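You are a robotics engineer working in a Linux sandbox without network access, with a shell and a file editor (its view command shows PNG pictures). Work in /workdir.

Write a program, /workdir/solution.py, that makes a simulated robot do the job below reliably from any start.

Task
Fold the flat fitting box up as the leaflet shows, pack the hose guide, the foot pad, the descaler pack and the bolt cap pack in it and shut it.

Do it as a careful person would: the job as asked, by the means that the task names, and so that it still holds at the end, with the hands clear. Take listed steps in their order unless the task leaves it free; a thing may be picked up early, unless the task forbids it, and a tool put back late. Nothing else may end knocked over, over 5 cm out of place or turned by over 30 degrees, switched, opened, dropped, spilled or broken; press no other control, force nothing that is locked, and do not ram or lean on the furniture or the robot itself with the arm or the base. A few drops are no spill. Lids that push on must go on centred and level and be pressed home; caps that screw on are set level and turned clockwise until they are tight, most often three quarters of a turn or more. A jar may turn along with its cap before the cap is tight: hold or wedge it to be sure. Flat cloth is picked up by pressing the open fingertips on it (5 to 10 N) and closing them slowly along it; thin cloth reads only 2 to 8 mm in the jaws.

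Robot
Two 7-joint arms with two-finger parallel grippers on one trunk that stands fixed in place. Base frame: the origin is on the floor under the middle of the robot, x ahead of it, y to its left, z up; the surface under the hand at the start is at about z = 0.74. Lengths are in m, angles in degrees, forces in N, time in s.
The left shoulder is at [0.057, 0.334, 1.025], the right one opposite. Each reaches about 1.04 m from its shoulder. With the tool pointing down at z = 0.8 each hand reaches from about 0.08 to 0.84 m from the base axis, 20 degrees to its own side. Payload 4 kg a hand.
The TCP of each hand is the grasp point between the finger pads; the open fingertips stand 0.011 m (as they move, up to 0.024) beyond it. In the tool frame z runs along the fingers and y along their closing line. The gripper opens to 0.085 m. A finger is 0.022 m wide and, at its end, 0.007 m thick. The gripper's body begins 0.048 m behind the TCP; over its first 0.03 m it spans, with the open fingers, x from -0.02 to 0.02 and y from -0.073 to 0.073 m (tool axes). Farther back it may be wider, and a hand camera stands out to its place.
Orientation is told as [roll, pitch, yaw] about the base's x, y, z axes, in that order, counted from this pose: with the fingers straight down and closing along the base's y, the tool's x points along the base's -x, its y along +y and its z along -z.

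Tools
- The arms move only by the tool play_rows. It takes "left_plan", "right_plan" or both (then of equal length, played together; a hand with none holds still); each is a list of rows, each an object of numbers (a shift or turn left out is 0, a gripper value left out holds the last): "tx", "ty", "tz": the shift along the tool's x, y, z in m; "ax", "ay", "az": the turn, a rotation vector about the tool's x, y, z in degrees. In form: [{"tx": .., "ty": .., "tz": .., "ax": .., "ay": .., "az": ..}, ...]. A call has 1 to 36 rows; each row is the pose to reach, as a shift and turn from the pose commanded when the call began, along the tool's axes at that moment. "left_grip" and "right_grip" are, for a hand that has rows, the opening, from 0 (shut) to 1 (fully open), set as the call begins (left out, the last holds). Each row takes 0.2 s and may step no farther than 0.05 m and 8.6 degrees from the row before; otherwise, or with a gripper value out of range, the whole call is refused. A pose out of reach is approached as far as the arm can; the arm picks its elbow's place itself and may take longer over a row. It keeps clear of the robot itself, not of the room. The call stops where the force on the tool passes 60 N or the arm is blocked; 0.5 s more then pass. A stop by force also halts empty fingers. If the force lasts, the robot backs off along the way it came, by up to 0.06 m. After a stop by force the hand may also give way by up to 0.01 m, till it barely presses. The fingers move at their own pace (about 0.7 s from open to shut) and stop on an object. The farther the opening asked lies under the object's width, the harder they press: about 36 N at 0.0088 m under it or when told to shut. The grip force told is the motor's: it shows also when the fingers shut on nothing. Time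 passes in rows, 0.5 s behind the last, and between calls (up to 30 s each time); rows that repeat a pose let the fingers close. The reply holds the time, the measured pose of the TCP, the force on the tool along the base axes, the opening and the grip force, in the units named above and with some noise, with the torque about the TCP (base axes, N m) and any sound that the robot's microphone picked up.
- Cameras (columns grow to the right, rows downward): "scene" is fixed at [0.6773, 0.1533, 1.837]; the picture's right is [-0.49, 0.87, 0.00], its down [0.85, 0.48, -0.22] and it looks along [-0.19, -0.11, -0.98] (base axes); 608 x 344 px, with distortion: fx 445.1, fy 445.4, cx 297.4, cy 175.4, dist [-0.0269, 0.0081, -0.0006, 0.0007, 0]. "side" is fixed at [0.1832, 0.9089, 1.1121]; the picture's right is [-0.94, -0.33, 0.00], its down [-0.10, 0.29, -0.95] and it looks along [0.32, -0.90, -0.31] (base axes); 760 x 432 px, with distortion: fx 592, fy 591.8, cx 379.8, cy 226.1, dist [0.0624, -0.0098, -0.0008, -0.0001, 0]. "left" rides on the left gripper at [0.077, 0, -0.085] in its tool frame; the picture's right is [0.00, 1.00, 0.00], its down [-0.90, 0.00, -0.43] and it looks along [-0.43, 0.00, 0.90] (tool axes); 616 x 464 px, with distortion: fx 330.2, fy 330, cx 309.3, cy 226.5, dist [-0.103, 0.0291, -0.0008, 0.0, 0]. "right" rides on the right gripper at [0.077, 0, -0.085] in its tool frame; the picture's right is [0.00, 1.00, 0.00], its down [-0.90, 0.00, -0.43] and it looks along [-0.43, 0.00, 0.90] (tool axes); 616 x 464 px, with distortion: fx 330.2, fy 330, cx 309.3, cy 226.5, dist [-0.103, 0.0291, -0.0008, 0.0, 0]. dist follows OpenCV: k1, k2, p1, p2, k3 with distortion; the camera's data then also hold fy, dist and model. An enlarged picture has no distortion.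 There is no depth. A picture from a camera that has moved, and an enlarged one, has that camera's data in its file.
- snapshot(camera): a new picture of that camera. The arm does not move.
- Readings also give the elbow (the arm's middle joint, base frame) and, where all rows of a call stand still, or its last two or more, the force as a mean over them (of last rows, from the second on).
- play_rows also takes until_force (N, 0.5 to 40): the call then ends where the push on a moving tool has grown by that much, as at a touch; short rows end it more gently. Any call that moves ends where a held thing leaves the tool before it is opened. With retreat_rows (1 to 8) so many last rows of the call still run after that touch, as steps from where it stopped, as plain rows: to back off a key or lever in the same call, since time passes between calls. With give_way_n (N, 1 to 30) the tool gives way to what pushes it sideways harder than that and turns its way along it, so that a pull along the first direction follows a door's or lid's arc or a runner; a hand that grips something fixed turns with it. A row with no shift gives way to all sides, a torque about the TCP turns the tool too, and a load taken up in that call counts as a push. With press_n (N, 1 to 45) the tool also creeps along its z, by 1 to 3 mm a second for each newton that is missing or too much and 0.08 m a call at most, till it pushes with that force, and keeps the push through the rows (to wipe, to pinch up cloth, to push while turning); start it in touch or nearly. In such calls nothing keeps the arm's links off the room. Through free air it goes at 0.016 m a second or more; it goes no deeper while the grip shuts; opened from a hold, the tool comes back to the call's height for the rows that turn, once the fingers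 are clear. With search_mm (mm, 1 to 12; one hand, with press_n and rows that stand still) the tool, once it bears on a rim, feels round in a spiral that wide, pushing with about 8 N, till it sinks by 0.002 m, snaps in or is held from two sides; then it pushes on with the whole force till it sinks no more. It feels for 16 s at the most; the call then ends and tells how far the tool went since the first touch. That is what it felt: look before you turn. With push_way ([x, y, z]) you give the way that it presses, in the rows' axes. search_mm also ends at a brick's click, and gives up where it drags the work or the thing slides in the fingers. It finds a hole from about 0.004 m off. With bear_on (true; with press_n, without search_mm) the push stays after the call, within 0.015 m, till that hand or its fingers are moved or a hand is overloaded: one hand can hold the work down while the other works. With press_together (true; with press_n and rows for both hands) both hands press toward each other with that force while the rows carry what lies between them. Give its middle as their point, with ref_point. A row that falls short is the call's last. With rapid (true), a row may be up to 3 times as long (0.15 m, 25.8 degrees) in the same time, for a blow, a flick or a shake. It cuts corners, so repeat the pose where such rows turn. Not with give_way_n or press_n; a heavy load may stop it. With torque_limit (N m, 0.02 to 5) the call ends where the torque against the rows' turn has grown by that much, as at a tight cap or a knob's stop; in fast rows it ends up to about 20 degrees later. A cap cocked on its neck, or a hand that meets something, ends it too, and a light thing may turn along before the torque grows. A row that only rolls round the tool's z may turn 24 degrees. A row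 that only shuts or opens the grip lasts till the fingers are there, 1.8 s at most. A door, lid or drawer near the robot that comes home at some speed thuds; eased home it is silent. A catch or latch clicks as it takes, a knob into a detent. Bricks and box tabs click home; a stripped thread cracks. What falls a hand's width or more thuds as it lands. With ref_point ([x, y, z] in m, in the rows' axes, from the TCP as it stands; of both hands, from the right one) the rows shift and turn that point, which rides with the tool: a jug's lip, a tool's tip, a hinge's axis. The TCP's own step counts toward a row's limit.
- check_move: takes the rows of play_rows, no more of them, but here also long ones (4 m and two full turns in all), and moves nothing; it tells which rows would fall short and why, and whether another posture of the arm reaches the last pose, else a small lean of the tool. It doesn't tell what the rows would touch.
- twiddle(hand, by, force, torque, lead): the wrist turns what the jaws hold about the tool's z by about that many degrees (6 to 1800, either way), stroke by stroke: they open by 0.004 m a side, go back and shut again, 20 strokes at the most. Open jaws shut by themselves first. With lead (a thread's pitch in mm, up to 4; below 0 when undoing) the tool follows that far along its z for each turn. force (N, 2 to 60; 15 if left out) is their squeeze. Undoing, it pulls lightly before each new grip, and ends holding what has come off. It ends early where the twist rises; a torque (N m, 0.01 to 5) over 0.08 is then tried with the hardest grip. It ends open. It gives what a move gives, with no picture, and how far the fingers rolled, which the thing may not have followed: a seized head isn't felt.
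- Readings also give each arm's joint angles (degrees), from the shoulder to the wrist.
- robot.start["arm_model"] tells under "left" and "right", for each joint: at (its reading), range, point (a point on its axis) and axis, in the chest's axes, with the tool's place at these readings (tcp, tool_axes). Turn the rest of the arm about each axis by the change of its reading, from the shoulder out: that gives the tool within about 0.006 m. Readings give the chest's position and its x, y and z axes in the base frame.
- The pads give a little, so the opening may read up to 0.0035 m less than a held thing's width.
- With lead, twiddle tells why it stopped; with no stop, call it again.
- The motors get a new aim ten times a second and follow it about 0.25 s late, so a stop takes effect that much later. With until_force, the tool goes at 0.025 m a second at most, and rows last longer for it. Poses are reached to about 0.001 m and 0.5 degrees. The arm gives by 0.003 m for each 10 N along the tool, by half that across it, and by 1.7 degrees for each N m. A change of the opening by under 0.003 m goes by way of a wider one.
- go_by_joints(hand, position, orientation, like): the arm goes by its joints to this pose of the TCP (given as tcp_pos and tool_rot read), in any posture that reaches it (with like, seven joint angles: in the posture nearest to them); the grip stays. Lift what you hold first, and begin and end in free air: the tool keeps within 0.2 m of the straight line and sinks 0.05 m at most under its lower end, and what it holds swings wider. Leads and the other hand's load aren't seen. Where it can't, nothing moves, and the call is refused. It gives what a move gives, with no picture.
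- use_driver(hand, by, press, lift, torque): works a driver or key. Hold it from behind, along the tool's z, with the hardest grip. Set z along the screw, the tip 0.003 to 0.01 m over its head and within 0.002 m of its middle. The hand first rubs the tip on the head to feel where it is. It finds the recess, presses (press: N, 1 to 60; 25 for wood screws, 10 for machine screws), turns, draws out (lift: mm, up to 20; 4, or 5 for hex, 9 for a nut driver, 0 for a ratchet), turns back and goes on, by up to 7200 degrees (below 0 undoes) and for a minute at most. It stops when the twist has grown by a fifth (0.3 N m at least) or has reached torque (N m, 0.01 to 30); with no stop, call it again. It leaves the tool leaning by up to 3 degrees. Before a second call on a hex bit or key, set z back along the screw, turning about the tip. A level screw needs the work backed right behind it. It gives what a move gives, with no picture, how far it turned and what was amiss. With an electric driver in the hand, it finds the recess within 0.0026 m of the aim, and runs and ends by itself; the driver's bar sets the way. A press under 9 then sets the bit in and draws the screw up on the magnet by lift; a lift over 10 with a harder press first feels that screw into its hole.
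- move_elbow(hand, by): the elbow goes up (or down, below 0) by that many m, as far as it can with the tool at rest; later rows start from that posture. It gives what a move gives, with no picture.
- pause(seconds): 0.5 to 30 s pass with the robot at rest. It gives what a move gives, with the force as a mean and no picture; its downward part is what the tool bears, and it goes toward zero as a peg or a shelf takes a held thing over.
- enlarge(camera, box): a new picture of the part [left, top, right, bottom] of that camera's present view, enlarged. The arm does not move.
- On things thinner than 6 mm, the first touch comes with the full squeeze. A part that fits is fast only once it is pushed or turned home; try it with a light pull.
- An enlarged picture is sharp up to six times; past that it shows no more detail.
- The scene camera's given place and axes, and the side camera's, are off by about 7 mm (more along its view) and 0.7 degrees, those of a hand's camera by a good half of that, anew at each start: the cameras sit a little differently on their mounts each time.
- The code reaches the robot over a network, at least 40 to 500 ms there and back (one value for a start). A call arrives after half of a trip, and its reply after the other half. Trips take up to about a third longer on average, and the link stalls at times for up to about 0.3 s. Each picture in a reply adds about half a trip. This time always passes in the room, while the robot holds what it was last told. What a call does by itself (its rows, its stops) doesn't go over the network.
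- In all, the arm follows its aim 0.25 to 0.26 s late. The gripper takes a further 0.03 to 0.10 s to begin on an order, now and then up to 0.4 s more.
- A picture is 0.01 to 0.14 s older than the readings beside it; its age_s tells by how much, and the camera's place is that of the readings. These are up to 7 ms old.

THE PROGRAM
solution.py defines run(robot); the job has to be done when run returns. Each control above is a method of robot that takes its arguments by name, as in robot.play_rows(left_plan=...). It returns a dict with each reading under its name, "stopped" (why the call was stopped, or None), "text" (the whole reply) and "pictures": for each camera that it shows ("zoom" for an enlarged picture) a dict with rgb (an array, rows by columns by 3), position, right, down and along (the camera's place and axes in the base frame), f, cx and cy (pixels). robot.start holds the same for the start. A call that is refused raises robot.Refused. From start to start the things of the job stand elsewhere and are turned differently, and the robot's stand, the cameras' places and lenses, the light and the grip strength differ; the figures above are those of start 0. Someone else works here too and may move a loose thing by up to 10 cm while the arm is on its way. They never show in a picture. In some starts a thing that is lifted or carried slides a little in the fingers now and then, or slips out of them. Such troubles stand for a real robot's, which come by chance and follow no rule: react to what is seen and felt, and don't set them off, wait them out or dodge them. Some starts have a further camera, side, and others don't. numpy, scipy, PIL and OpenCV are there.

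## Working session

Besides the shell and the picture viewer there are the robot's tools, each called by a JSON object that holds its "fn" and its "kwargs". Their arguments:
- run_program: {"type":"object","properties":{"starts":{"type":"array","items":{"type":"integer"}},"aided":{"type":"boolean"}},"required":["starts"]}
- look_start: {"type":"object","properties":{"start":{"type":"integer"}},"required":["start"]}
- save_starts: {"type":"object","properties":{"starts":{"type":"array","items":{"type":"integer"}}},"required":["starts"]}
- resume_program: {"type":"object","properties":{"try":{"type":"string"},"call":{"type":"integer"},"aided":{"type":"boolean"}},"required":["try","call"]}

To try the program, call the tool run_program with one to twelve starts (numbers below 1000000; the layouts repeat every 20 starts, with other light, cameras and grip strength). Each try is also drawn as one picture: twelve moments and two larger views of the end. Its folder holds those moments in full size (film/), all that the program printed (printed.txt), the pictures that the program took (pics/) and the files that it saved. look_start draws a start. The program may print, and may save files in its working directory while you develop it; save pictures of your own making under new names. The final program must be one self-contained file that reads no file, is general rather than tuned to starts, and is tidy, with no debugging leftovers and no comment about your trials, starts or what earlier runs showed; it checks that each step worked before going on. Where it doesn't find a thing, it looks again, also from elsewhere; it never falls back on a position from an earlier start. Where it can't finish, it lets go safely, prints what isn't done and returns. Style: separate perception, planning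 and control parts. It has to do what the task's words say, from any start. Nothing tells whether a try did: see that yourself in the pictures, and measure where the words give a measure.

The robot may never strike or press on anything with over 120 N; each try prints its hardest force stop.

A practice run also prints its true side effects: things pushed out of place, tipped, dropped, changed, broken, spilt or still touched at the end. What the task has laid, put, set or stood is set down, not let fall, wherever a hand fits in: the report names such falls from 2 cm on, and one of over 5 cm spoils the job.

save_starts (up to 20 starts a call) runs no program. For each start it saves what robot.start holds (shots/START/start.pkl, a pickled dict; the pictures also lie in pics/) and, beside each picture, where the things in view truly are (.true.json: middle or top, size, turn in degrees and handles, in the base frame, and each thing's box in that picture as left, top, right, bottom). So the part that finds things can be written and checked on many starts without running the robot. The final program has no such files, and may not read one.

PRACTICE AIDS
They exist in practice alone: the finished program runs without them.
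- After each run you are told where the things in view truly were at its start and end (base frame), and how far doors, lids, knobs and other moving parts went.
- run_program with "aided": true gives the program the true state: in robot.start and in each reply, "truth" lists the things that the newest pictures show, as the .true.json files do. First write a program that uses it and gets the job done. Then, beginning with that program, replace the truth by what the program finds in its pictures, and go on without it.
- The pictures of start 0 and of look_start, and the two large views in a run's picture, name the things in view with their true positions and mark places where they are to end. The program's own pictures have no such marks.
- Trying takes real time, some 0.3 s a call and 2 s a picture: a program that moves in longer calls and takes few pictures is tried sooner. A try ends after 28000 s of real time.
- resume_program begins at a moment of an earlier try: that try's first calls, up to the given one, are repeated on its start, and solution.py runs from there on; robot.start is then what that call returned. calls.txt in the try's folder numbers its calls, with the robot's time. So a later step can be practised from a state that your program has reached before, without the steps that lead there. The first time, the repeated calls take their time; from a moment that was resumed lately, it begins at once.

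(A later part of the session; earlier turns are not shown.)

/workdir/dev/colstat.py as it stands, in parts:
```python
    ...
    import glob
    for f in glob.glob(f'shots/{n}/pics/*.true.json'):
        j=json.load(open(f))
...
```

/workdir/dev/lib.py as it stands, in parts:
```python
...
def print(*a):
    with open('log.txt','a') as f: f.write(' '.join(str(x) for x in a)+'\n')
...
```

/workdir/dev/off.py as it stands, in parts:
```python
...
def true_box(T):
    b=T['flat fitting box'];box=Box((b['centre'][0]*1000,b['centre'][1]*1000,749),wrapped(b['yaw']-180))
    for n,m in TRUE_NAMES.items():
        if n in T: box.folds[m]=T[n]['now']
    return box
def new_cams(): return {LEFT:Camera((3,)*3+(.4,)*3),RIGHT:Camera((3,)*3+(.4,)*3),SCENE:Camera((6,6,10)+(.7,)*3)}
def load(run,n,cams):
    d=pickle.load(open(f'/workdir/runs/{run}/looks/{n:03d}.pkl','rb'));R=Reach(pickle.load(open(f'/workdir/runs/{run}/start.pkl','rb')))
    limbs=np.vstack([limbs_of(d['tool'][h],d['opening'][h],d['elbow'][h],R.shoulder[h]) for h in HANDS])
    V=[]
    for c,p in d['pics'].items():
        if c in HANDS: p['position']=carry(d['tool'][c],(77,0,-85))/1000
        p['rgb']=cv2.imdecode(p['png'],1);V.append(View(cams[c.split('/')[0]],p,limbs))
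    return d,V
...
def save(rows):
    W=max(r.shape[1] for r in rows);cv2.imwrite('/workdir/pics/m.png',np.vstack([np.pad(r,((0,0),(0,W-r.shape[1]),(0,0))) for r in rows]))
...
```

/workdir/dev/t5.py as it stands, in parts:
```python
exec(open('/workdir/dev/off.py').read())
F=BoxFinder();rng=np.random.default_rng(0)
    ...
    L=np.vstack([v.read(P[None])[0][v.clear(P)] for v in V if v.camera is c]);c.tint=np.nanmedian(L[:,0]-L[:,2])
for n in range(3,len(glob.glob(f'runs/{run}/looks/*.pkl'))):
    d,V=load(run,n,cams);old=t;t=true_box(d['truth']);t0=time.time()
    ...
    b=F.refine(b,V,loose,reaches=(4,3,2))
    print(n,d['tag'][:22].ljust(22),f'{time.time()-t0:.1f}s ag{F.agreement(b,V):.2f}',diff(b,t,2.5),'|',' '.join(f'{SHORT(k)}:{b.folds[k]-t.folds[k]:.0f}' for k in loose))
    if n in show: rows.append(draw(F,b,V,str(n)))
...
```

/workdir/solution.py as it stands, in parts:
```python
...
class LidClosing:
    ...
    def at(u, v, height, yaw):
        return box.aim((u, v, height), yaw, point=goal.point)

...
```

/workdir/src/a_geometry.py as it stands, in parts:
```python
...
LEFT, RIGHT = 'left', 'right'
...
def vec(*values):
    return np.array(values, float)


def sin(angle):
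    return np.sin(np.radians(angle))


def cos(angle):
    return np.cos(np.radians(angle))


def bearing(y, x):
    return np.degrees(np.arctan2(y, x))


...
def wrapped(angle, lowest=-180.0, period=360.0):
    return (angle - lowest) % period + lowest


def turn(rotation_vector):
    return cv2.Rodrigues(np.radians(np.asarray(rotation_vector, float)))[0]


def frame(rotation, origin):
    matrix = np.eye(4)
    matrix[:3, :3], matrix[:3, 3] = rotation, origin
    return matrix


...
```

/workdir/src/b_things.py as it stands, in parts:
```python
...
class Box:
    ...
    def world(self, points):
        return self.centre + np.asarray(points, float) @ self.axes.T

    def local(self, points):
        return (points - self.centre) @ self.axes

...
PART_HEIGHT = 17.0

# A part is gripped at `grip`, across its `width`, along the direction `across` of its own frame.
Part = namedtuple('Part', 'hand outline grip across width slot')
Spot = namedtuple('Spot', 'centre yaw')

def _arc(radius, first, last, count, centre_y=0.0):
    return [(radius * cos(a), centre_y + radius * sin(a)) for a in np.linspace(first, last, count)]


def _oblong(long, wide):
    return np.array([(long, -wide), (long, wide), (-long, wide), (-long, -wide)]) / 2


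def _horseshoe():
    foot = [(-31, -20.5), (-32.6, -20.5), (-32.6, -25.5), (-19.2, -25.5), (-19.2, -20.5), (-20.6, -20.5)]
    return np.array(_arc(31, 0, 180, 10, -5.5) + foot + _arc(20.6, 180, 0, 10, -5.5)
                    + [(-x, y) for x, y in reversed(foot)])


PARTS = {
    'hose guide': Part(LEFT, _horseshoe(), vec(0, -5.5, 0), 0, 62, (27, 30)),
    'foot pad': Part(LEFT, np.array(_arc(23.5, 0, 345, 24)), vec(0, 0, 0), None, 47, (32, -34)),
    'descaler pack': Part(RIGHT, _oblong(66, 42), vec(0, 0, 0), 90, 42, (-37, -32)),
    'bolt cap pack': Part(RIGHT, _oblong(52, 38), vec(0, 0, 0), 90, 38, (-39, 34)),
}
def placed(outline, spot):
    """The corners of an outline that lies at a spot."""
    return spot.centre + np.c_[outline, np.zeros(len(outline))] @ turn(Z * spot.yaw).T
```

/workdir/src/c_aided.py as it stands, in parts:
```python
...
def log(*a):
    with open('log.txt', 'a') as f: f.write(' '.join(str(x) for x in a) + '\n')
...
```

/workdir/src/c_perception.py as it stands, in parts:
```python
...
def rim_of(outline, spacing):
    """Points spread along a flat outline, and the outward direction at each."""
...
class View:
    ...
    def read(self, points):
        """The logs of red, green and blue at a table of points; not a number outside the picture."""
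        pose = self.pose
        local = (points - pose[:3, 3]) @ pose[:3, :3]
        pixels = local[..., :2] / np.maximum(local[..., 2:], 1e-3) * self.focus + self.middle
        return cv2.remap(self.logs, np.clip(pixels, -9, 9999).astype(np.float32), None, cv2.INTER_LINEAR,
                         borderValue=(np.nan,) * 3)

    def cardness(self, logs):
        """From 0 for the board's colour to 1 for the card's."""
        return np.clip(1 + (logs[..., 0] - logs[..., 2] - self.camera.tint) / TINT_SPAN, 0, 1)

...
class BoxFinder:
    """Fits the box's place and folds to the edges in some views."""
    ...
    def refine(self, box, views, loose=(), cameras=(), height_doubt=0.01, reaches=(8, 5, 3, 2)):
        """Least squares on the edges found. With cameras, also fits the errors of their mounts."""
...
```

View /workdir/pics/m.png

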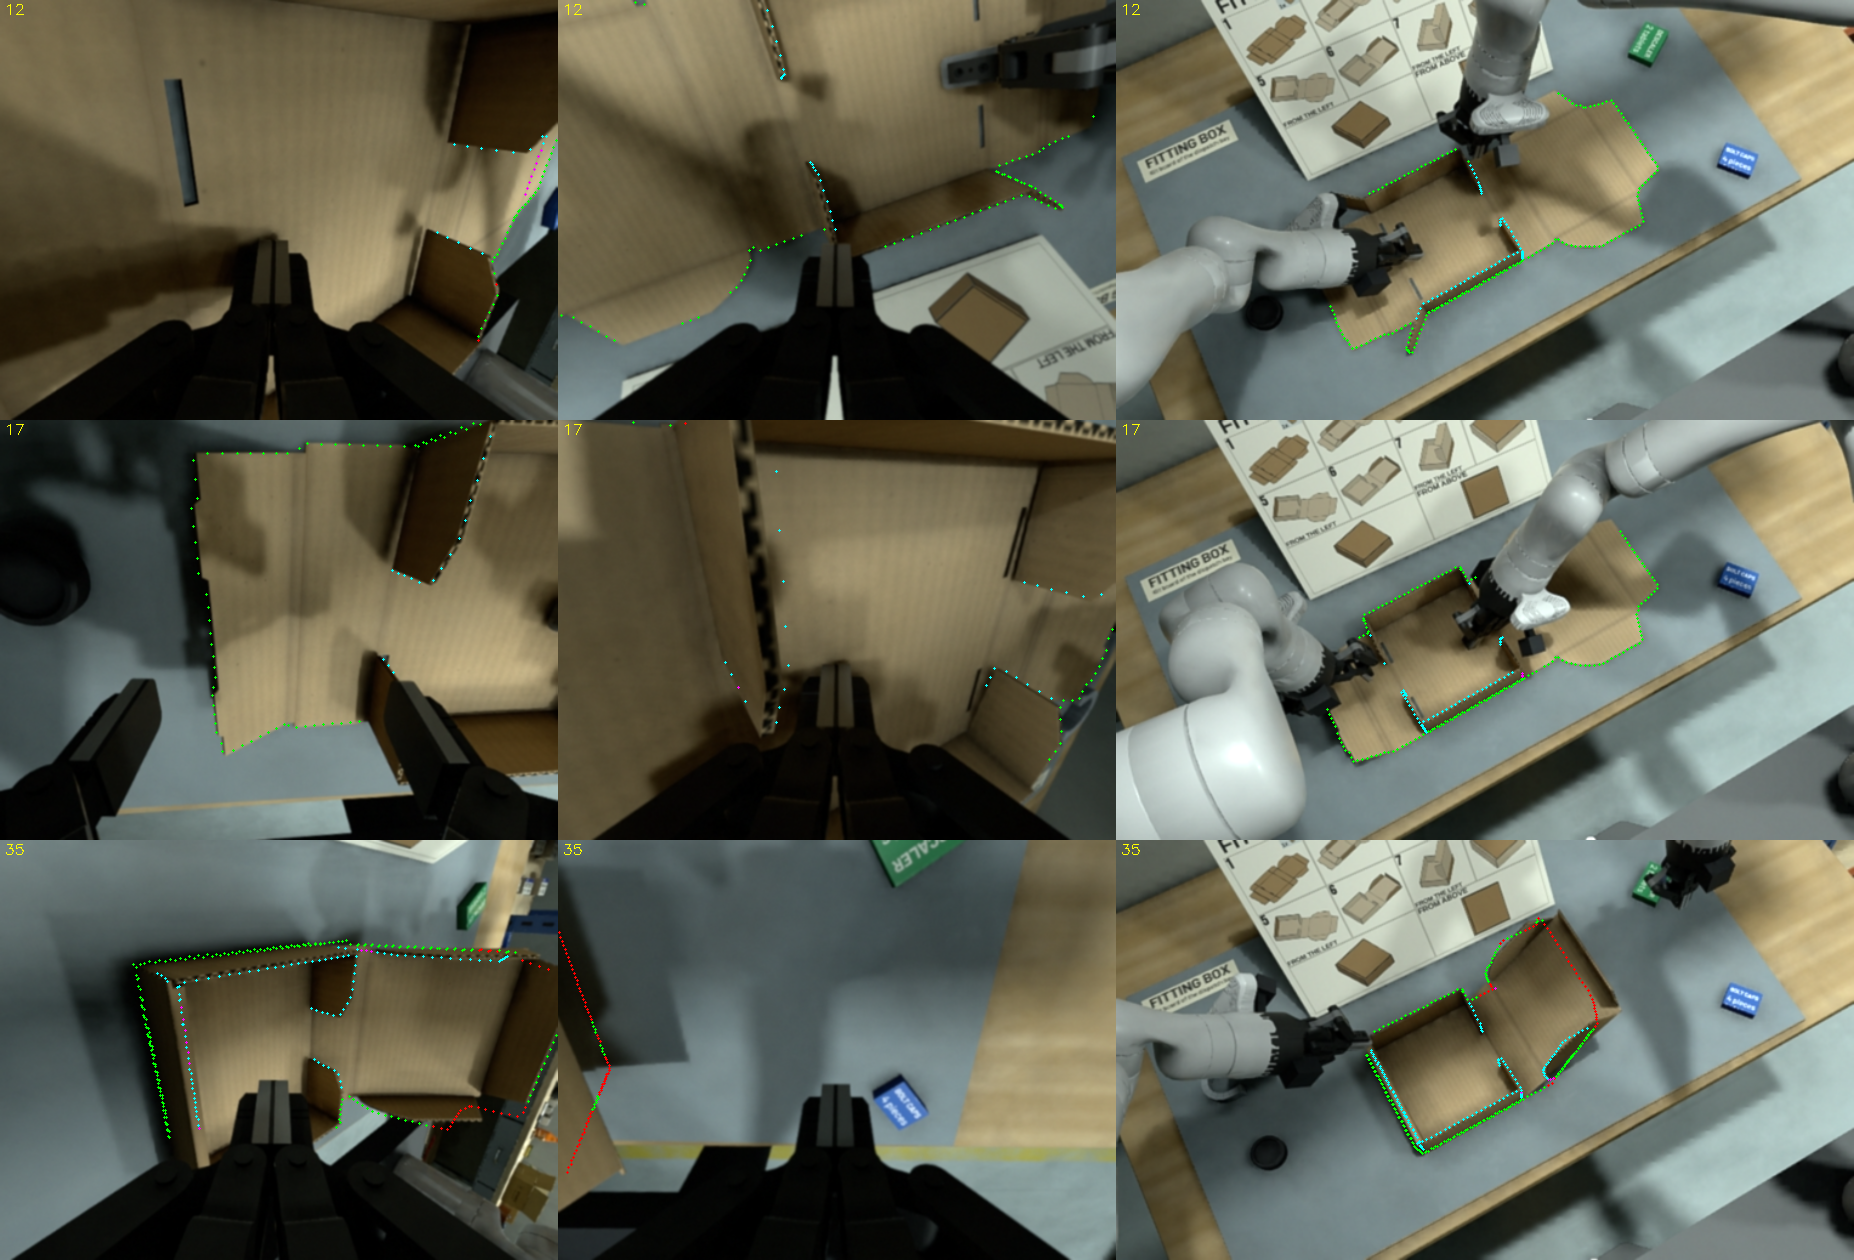

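```bash
cd /workdir; cat >> src/c_perception.py <<'E'


# ------------------------------------------------------------------------ the parts

def colour_likeness(colour, logs, cardness):
    """From -1 to 1: how much each place of a picture has a part's colour."""
    red, green, blue = np.moveaxis(logs, -1, 0)
    greenness = np.clip((green - np.maximum(red, blue) - 0.1) / 0.25, 0, 1)
    blueness = np.clip((blue - red - 0.4) / 0.4, 0, 1)
    darkness = np.clip((np.log(60) - logs.max(axis=-1)) / 0.35, 0, 1)
    glare = np.clip((green - np.log(190)) / 0.15, 0, 1)
    return {'green': np.maximum(2 * greenness - 1, glare - 1), 'blue': np.maximum(2 * blueness - 1, glare - 1),
            'black': 2 * darkness - 1,
            'grey': -np.maximum.reduce([greenness, blueness, darkness, glare, 2 * cardness - 1])}[colour]


class TopView:
    """What some views show of a level plane: the directions of its edges, and its colours."""

    def __init__(self, views, middle, reach, cell):
        self.cell = cell
        xs, ys = (np.arange(-half, half + 0.1, cell) for half in np.broadcast_to(reach, 2))
        self.points = middle + np.stack([*np.meshgrid(xs, ys), np.zeros((len(ys), len(xs)))], axis=-1)
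        self.layers = []
        for view in views:
            logs, sparse = view.read(self.points), self.points[::4, ::4]
            clear = view.clear(sparse.reshape(-1, 3)).reshape(sparse.shape[:2]).astype(np.uint8)
            shown = np.isfinite(logs[..., 0]) & (cv2.resize(clear, (len(xs), len(ys))) > 0)
            shown = cv2.erode(shown.astype(np.uint8), np.ones((5, 5)))
            logs = np.nan_to_num(logs)
            smooth = cv2.GaussianBlur(logs, (0, 0), 0.8)
            dx, dy = (cv2.Sobel(smooth, -1, *order, scale=1 / 8) for order in ((1, 0), (0, 1)))
            edge = np.stack([np.mean(dx * dx - dy * dy, axis=-1), np.mean(2 * dx * dy, axis=-1)], axis=-1)
            edge /= np.mean(dx * dx + dy * dy, axis=-1, keepdims=True) + 0.025 ** 2
            self.layers.append((shown, edge, logs, view.cardness(logs)))

    def find(self, part, yaw_step=4):
        """Where the part's top fits best, with the share of its outline borne out; or None."""
        shown = sum(layer[0] for layer in self.layers)
        edge = sum(layer[0][..., None] * layer[1] for layer in self.layers)
        colour = sum(layer[0] * colour_likeness(part.colour, *layer[2:]) for layer in self.layers)
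        picture = np.dstack([edge, shown, colour]).astype(np.float32)
        radius = int(36 / self.cell) + 6
        best = (0, None)
        for yaw in np.arange(0, part.period, yaw_step):
            scores = cv2.matchTemplate(picture, self._pattern(part, yaw, radius), cv2.TM_CCORR)
            _, score, _, (column, row) = cv2.minMaxLoc(scores)
            if score > best[0]:
                best = (score, Spot(self.points[row + radius, column + radius] - Z * PART_HEIGHT, yaw))
        return best

    def _pattern(self, part, yaw, radius):
        outline = part.outline @ turn(Z * yaw)[:2, :2].T / self.cell + radius
        points, out = rim_of(outline, 0.5)
        pattern = np.zeros((2 * radius + 1, 2 * radius + 1, 4), np.float32)
        angle = 2 * bearing(out[:, 1], out[:, 0])
        columns, rows = np.round(points[:, :2]).astype(int).T
        np.add.at(pattern, (rows, columns), np.c_[cos(angle), sin(angle), -0.3 + 0 * angle, 0 * angle] / len(angle))
        inside = cv2.fillPoly(np.zeros(pattern.shape[:2], np.uint8), [np.round(outline).astype(np.int32)], 1)
        pattern[..., 3] = 0.5 * inside / inside.sum()
        return pattern
E
python3 - <<'E'
p='/workdir/src/b_things.py';s=open(p).read()
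s=s.replace("""# A part is gripped at `grip`, across its `width`, along the direction `across` of its own frame.
Part = namedtuple('Part', 'hand outline grip across width slot')""","""# A part is gripped at `grip`, across its `width`, along the direction `across` of its own frame.
# It looks the same when turned by `period`.
Part = namedtuple('Part', 'colour outline period grip across width slot')""")
s=s.replace("Part(LEFT, _horseshoe(), vec","Part('grey', _horseshoe(), 360, vec").replace("Part(LEFT, np.array(_arc(23.5, 0, 345, 24)), vec","Part('black', np.array(_arc(23.5, 0, 345, 24)), 1, vec")
s=s.replace("Part(RIGHT, _oblong(66, 42), vec","Part('green', _oblong(66, 42), 180, vec").replace("Part(RIGHT, _oblong(52, 38), vec","Part('blue', _oblong(52, 38), 180, vec")
open(p,'w').write(s)
E
cat >> dev/off.py <<'E'
def calibrated(run,F):
    cams=new_cams();V=[]
    for n in range(3): d,v=load(run,n,cams);V+=v
    t=true_box(d['truth']);b=F.refine(t,V,cameras=list(cams.values()),reaches=(14,10,6,4,3,2,2))
    for c in cams.values():
        P=b.world([(u,v,3) for u in range(-70,71,20) for v in range(-270,180,20)])
        L=np.vstack([v.read(P[None])[0][v.clear(P)] for v in V if v.camera is c]);c.tint=np.nanmedian(L[:,0]-L[:,2])
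    return cams,V,d,b
def true_spot(T,name):
    t=T[name];return Spot(vec(t['centre'][0]*1000,t['centre'][1]*1000,t['foot_top_z'][0]*1000),t['yaw'])
def sdiff(r,t,part): return 'none' if r[1] is None else f"{r[0]:.2f} {(r[1].centre-t.centre)[:2]} {wrapped(r[1].yaw-t.yaw,-part.period/2,part.period):.0f}"
E
cat > dev/t6.py <<'E'
exec(open('/workdir/dev/off.py').read())
F=BoxFinder();tiles=[]
for run in sys.argv[1:]:
    cams,V,d,b=calibrated(run,F);t0=time.time()
    T=TopView(V,b.world((20,-60,17)),(300,600),1.5)
    print(run,' | '.join(sdiff(T.find(p,8),true_spot(d['truth'],n),p) for n,p in PARTS.items()),f'{time.time()-t0:.1f}s')
    for f in range(3,len(glob.glob(f'runs/{run}/looks/*.pkl'))):
        d,V=load(run,f,cams)
        if not d['tag'].startswith('pack '):continue
        n=d['tag'][5:];t=true_spot(d['truth'],n);p=PARTS[n]
        if t.centre[2]>760:continue
        t0=time.time();T=TopView(V,t.centre+(5.3,-7.4,17),140,1.0);r=T.find(p)
        print('  ',f,n,sdiff(r,t,p),f'{time.time()-t0:.1f}s','each:',[sdiff(TopView([v],t.centre+(5.3,-7.4,17),140,1.0).find(p),t,p) for v in V])
        im=np.clip(np.exp(T.layers[0 if p.colour in('grey','black') else 1][2])*1.4,0,255).astype(np.uint8)[:,:,::-1].copy();sh=T.layers[0 if p.colour in('grey','black') else 1][0];im[...,2]+=(sh==0).astype(np.uint8)*40
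        if r[1]:
            for q in placed(rim_of(p.outline,5)[0][:,:2],r[1])-T.points[0,0]:im[int(round(q[1])),int(round(q[0]))]=(0,255,255)
        tiles.append(cv2.resize(im[50:230,50:230],(360,360)))
while len(tiles)%4:tiles.append(tiles[0]*0)
save([np.hstack(tiles[k:k+4]) for k in range(0,len(tiles),4)])
E
python3 dev/t6.py 040_start2 040_start8 041_start3 041_start10 041_start12
```

```text
040_start2 1.69 [-2.4 -0.4] 0 | 4.29 [ 0.1 -0.9] 0 | 2.57 [-0.4  1.1] 1 | 2.99 [0.1 1.6] 1 12.1s
   30 hose guide 1.01 [-1.7 -0.4] 0 1.5s each: ['0.55 [-1.7 -0.4] 0', 'none', '0.47 [-1.7 -0.4] 0']
   32 hose guide 0.20 [-0.7  0.6] 2 1.5s each: ['0.13 [ 0.3 -0.4] -2', '0.01 [ -92.7 -104.4] 82', '0.12 [-0.7  0.6] 2']
   33 foot pad 2.00 [-0.7 -1.4] 0 0.1s each: ['0.95 [ 0.3 -1.4] 0', 'none', '1.11 [-1.7 -0.4] 0']
   35 foot pad 1.63 [ 0.3 -1.4] 0 0.1s each: ['1.10 [ 1.3 -1.4] 0', '0.02 [-92.7 -46.4] 0', '0.82 [-5.7 -0.4] 0']
   36 descaler pack 1.32 [0.3 0.6] 1 0.7s each: ['none', '0.68 [2.3 1.6] 1', '0.74 [-0.7  0.6] 1']
   38 descaler pack 1.25 [0.3 1.6] 1 0.6s each: ['none', '0.84 [0.3 1.6] 1', '0.48 [-2.7  0.6] 5']
   39 bolt cap pack 1.19 [-0.7  1.6] 1 0.7s each: ['none', '0.86 [-0.7  1.6] 1', '0.40 [-4.7  5.6] -3']
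   41 bolt cap pack 0.94 [0.3 1.6] 0 0.7s each: ['0.08 [-81.7  54.6] 0', '0.60 [0.3 1.6] 0', '0.39 [-2.7 -2.4] -8']
040_start8 1.54 [-0.9  0.6] 2 | 3.92 [-1.9 -2.4] 0 | 1.21 [-0.4  2.1] 1 | 1.81 [1.6 2.1] 1 9.4s
   30 hose guide 1.04 [-0.7 -0.4] 2 1.4s each: ['0.53 [-0.7 -0.4] 2', 'none', '0.51 [-0.7 -0.4] 2']
   32 hose guide 0.52 [-0.7  0.6] -1 1.3s each: ['0.26 [-0.7  0.6] -1', '0.01 [ -86.7 -105.4] -121', '0.27 [0.3 0.6] -1']
   33 foot pad 1.94 [-2.7 -3.4] 0 0.1s each: ['1.04 [-0.7 -2.4] 0', 'none', '0.95 [-2.7 -2.4] 0']
   35 foot pad 1.50 [-2.7 -0.4] 0 0.1s each: ['1.09 [ 0.3 -0.4] 0', '0.02 [-60.7 -70.4] 0', '0.64 [-6.7 -0.4] 0']
   36 descaler pack 0.78 [0.3 0.6] 1 0.7s each: ['none', '0.38 [0.3 0.6] 1', '0.41 [0.3 1.6] 1']
   38 descaler pack 1.24 [-0.7  1.6] 1 0.7s each: ['none', '0.88 [-0.7  1.6] 1', '0.43 [-4.7  0.6] 1']
   39 bolt cap pack 1.00 [-1.7  1.6] 1 0.8s each: ['none', '0.86 [-0.7  0.6] 1', '0.25 [-3.7  5.6] 1']
   41 bolt cap pack 1.06 [-0.7  0.6] 1 0.7s each: ['0.07 [-92.7  53.6] 89', '0.78 [-0.7  0.6] 1', '0.31 [-2.7 -0.4] 1']
041_start3 0.10 [ 1.1 -2. ] -2 | 3.18 [-0.4 -2. ] 0 | 1.30 [-4.4  5.5] -3 | 3.24 [-0.9 -0. ] 3 7.6s
   36 hose guide 1.02 [-0.7 -1.4] -1 1.3s each: ['0.58 [-0.7 -1.4] -1', 'none', '0.45 [-0.7 -1.4] -1']
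   38 hose guide 0.46 [-0.7 -0.4] -1 1.4s each: ['0.23 [-0.7 -0.4] -1', '0.00 [ -84.7 -105.4] -109', '0.23 [-0.7  0.6] -1']
   39 foot pad 1.87 [-0.7 -3.4] 0 0.1s each: ['1.07 [ 0.3 -0.4] 0', 'none', '0.93 [-5.7 -3.4] 0']
   41 foot pad 1.50 [ 0.3 -0.4] 0 0.1s each: ['0.95 [ 0.3 -3.4] 0', '0.28 [ -40.7 -105.4] 0', '0.73 [-4.7  1.6] 0']
   42 descaler pack 1.57 [-0.7 -1.4] 2 0.7s each: ['none', '0.80 [-0.7 -0.4] 2', '0.79 [-0.7 -1.4] 2']
   44 descaler pack 1.23 [-0.7  0.6] 2 0.8s each: ['none', '0.73 [-0.7 -0.4] 2', '0.52 [-2.7 -0.4] -2']
   45 bolt cap pack 1.06 [0.3 0.6] -1 0.8s each: ['none', '0.43 [ 0.3 -0.4] -1', '0.69 [-3.7  5.6] -1']
   47 bolt cap pack 1.01 [-0.7  0.6] 2 0.6s each: ['0.13 [-63.7  57.6] -90', '0.65 [-0.7  0.6] 2', '0.40 [-2.7  0.6] 2']
041_start10 1.38 [ 1.6 -0.9] -3 | 6.05 [-0.4 -1.4] 0 | 3.21 [-0.4  0.6] 2 | 1.52 [-0.9 -0.4] 2 9.4s
041_start12 2.84 [ 0.2 -1.1] 4 | 6.28 [-0.3 -2.1] 0 | 3.28 [0.2 0.4] -1 | 2.82 [-0.3  1.4] -3 11.0s
   36 hose guide 0.97 [-1.7 -0.4] 0 1.2s each: ['0.55 [-1.7 -0.4] 0', 'none', '0.46 [-0.7 -1.4] 0']
   38 hose guide 0.18 [-0.7 -0.4] -1 1.3s each: ['0.18 [-0.7 -0.4] -1', '0.01 [-88.7 -99.4] -105', '0.04 [101.3  69.6] -69']
   39 foot pad 2.11 [-1.7 -1.4] 0 0.1s each: ['1.03 [-1.7 -3.4] 0', 'none', '1.13 [-0.7 -1.4] 0']
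   41 foot pad 1.48 [-1.7  0.6] 0 0.1s each: ['1.07 [-0.7 -0.4] 0', '0.19 [ -43.7 -105.4] 0', '0.72 [-7.7  1.6] 0']
   42 descaler pack 1.52 [ 0.3 -0.4] -1 0.7s each: ['none', '0.75 [ 1.3 -1.4] -1', '0.84 [-0.7  1.6] -1']
   44 descaler pack 1.29 [-0.7  0.6] 1 0.7s each: ['none', '0.90 [0.3 1.6] 1', '0.48 [-4.7  0.6] 1']
   45 bolt cap pack 0.90 [0.3 0.6] 1 0.7s each: ['none', '0.42 [1.3 0.6] 1', '0.58 [-3.7  4.6] -3']
   47 bolt cap pack 1.04 [0.3 0.6] 1 0.7s each: ['0.09 [-88.7  68.6] 89', '0.77 [0.3 0.6] 1', '0.35 [-1.7 -0.4] 1']
```

View /workdir/pics/m.png

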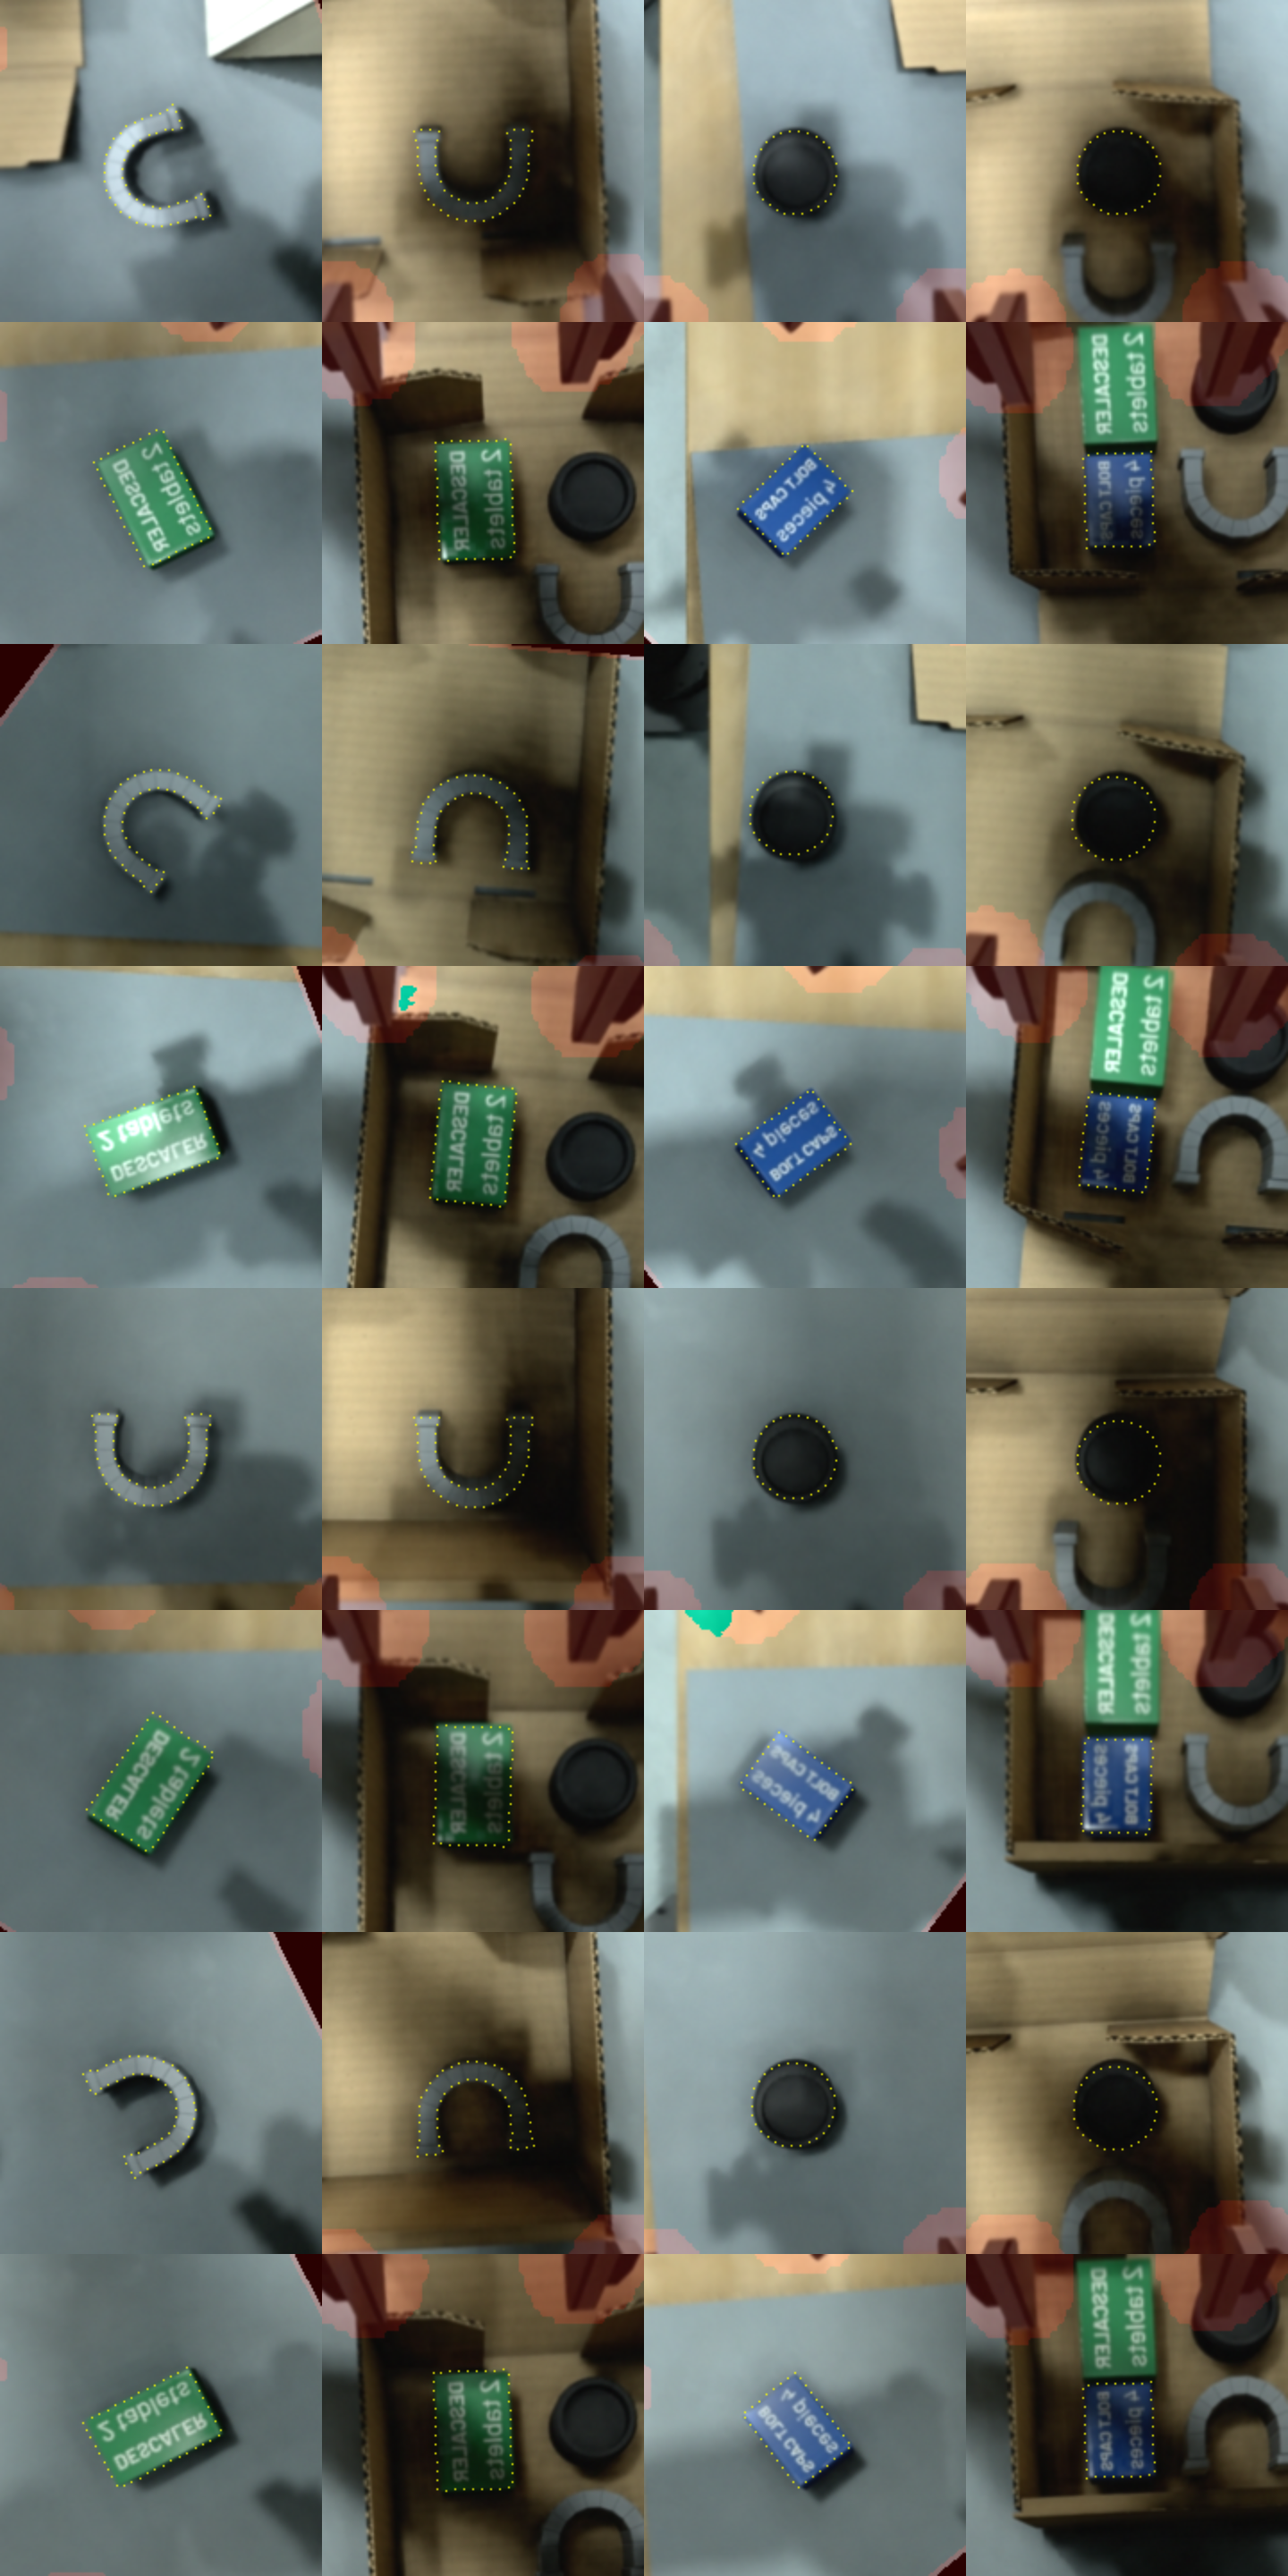

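```bash
cd /workdir; sed -i "s/-np.maximum.reduce(\[greenness, blueness, darkness, glare, 2 \* cardness - 1\])/-np.maximum.reduce([greenness, blueness, darkness \/ 4, glare, 2 * cardness - 1])/" src/c_perception.py
cat > dev/t7.py <<'E'
exec(open('/workdir/dev/off.py').read())
import json
for n in range(20):
    T={}
    for f in glob.glob(f'shots/{n}/pics/*.true.json'):
        j=json.load(open(f))
        for t in (j if isinstance(j,list) else j['things']):T[t['name']]=t
    b=true_box(T);o=f'{n:2d} {b.centre[:2].astype(int)}'
    for name,p in PARTS.items():
        if name not in T:o+=' | ?';continue
        s=true_spot(T,name);P=b.local(placed(rim_of(p.outline,2)[0][:,:2],s));c=b.local(s.centre)
        k=(P[:,0]>-16)&(P[:,0]<68) if c[1]>0 else np.abs(P[:,0])<16
        o+=f" | {c[0]:4.0f} {c[1]:4.0f} "+(f"[{np.abs(P[k,1]).min()-(191.5 if c[1]>0 else 333):3.0f}]" if k.any() else '[  -]')
    print(o)
F=BoxFinder();tiles=[]
for run in ('040_start2','041_start3','041_start12'):
    cams,V,d,b=calibrated(run,F)
    for f in range(3,len(glob.glob(f'runs/{run}/looks/*.pkl'))):
        d=pickle.load(open(f'runs/{run}/looks/{f:03d}.pkl','rb'))
        if not d['tag'].startswith('pack '):continue
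        d,V=load(run,f,cams);n=d['tag'][5:];t=true_spot(d['truth'],n);p=PARTS[n]
        if t.centre[2]<760:continue
        h=0 if p.colour in('grey','black') else 1
        T=TopView(V[h:h+1],t.centre+(5.3,-7.4,17),70,1.0);r=T.find(p);print(run,f,n,sdiff(r,t,p))
        im=np.clip(np.exp(T.layers[0][2])*1.4,0,255).astype(np.uint8)[:,:,::-1].copy();im[...,2]|=(T.layers[0][0]==0).astype(np.uint8)*128
        if r[1]:
            for q in placed(rim_of(p.outline,5)[0][:,:2],r[1])-T.points[0,0]:im[int(round(q[1])),int(round(q[0]))]=(0,255,255)
        tiles.append(cv2.resize(im,(280,280)))
save([np.hstack(tiles[k:k+4]) for k in range(0,len(tiles),4)])
E
python3 dev/t7.py
```

```text
 0 [544 112] |  104  243 [ 33] |  -11  326 [111] |   46 -488 [133] | -108 -462 [  -]
 1 [550  99] |  -48  273 [ 72] |  135  246 [  -] |   98 -384 [  -] |  -79 -470 [  -]
 2 [592 107] |  133  206 [  -] | -147  245 [  -] |  121 -427 [  -] | -121 -482 [  -]
 3 [523 104] |  151  301 [  -] |   19  277 [ 63] |  135 -432 [  -] | -107 -444 [  -]
 4 [451   5] |  138  234 [  -] |   38  375 [160] |  -99 -477 [  -] |  -24 -389 [ 38]
 5 [511 103] |  -28  240 [ 24] | -128  299 [  -] |   41 -478 [123] |  148 -420 [  -]
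 6 [450 160] | -148  218 [  -] | -121  299 [  -] |    4 -473 [104] |  -86 -379 [  -]
 7 [478  92] | -143  273 [  -] |   44  318 [103] |  117 -439 [  -] | -148 -336 [  -]
 8 [489 -52] |  122  306 [  -] | -147  248 [  -] |  151 -419 [  -] |  -53 -442 [  -]
 9 [448 146] |   31  283 [ 62] |  113  296 [  -] |   89 -429 [  -] | -105 -476 [  -]
10 [455 208] |  122  225 [  -] |    2  265 [ 51] |   18 -382 [ 26] |  150 -392 [  -]
11 [434 205] |  108  343 [  -] | -159  208 [  -] |  112 -442 [  -] | -119 -371 [  -]
12 [568  71] |   42  265 [ 44] |  -87  281 [  -] |   69 -383 [  -] |  -82 -431 [  -]
13 [441  45] |  107  340 [146] |  -74  345 [  -] | -124 -396 [  -] |  -87 -496 [  -]
14 [497  77] |   75  307 [ 91] |  -54  260 [  -] |  140 -443 [  -] | -141 -394 [  -]
15 [422 162] |  -31  305 [ 91] | -136  287 [  -] |  150 -436 [  -] | -121 -406 [  -]
16 [432  71] |  137  208 [  -] |   23  341 [126] |   23 -448 [ 96] |  109 -387 [  -]
17 [487  20] |   24  371 [146] | -121  299 [  -] |  113 -364 [  -] |   55 -497 [  -]
18 [440  61] |  -23  237 [ 19] |  -98  345 [  -] |  -40 -499 [169] |  -84 -411 [  -]
19 [463 122] |   90  229 [ 25] |  -56  309 [  -] |  116 -382 [  -] |  -91 -390 [  -]
040_start2 31 hose guide 0.05 [ 0.3 -3.4] -11
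040_start2 34 foot pad 0.53 [ 0.3 -6.4] 0
040_start2 37 descaler pack 0.35 [-2.7  8.6] -8
040_start2 40 bolt cap pack 0.09 [2.3 9.6] 0
041_start3 37 hose guide 0.03 [0.3 1.6] -5
041_start3 40 foot pad 0.57 [-0.7 -2.4] 0
041_start3 43 descaler pack 0.37 [1.3 4.6] 2
041_start3 46 bolt cap pack 0.24 [ 1.3 -2.4] 2
041_start12 37 hose guide 0.14 [-0.7  0.6] -1
041_start12 40 foot pad 0.46 [-2.7  0.6] 0
041_start12 43 descaler pack 0.36 [0.3 7.6] -3
041_start12 46 bolt cap pack 0.20 [-1.7  8.6] -3
```

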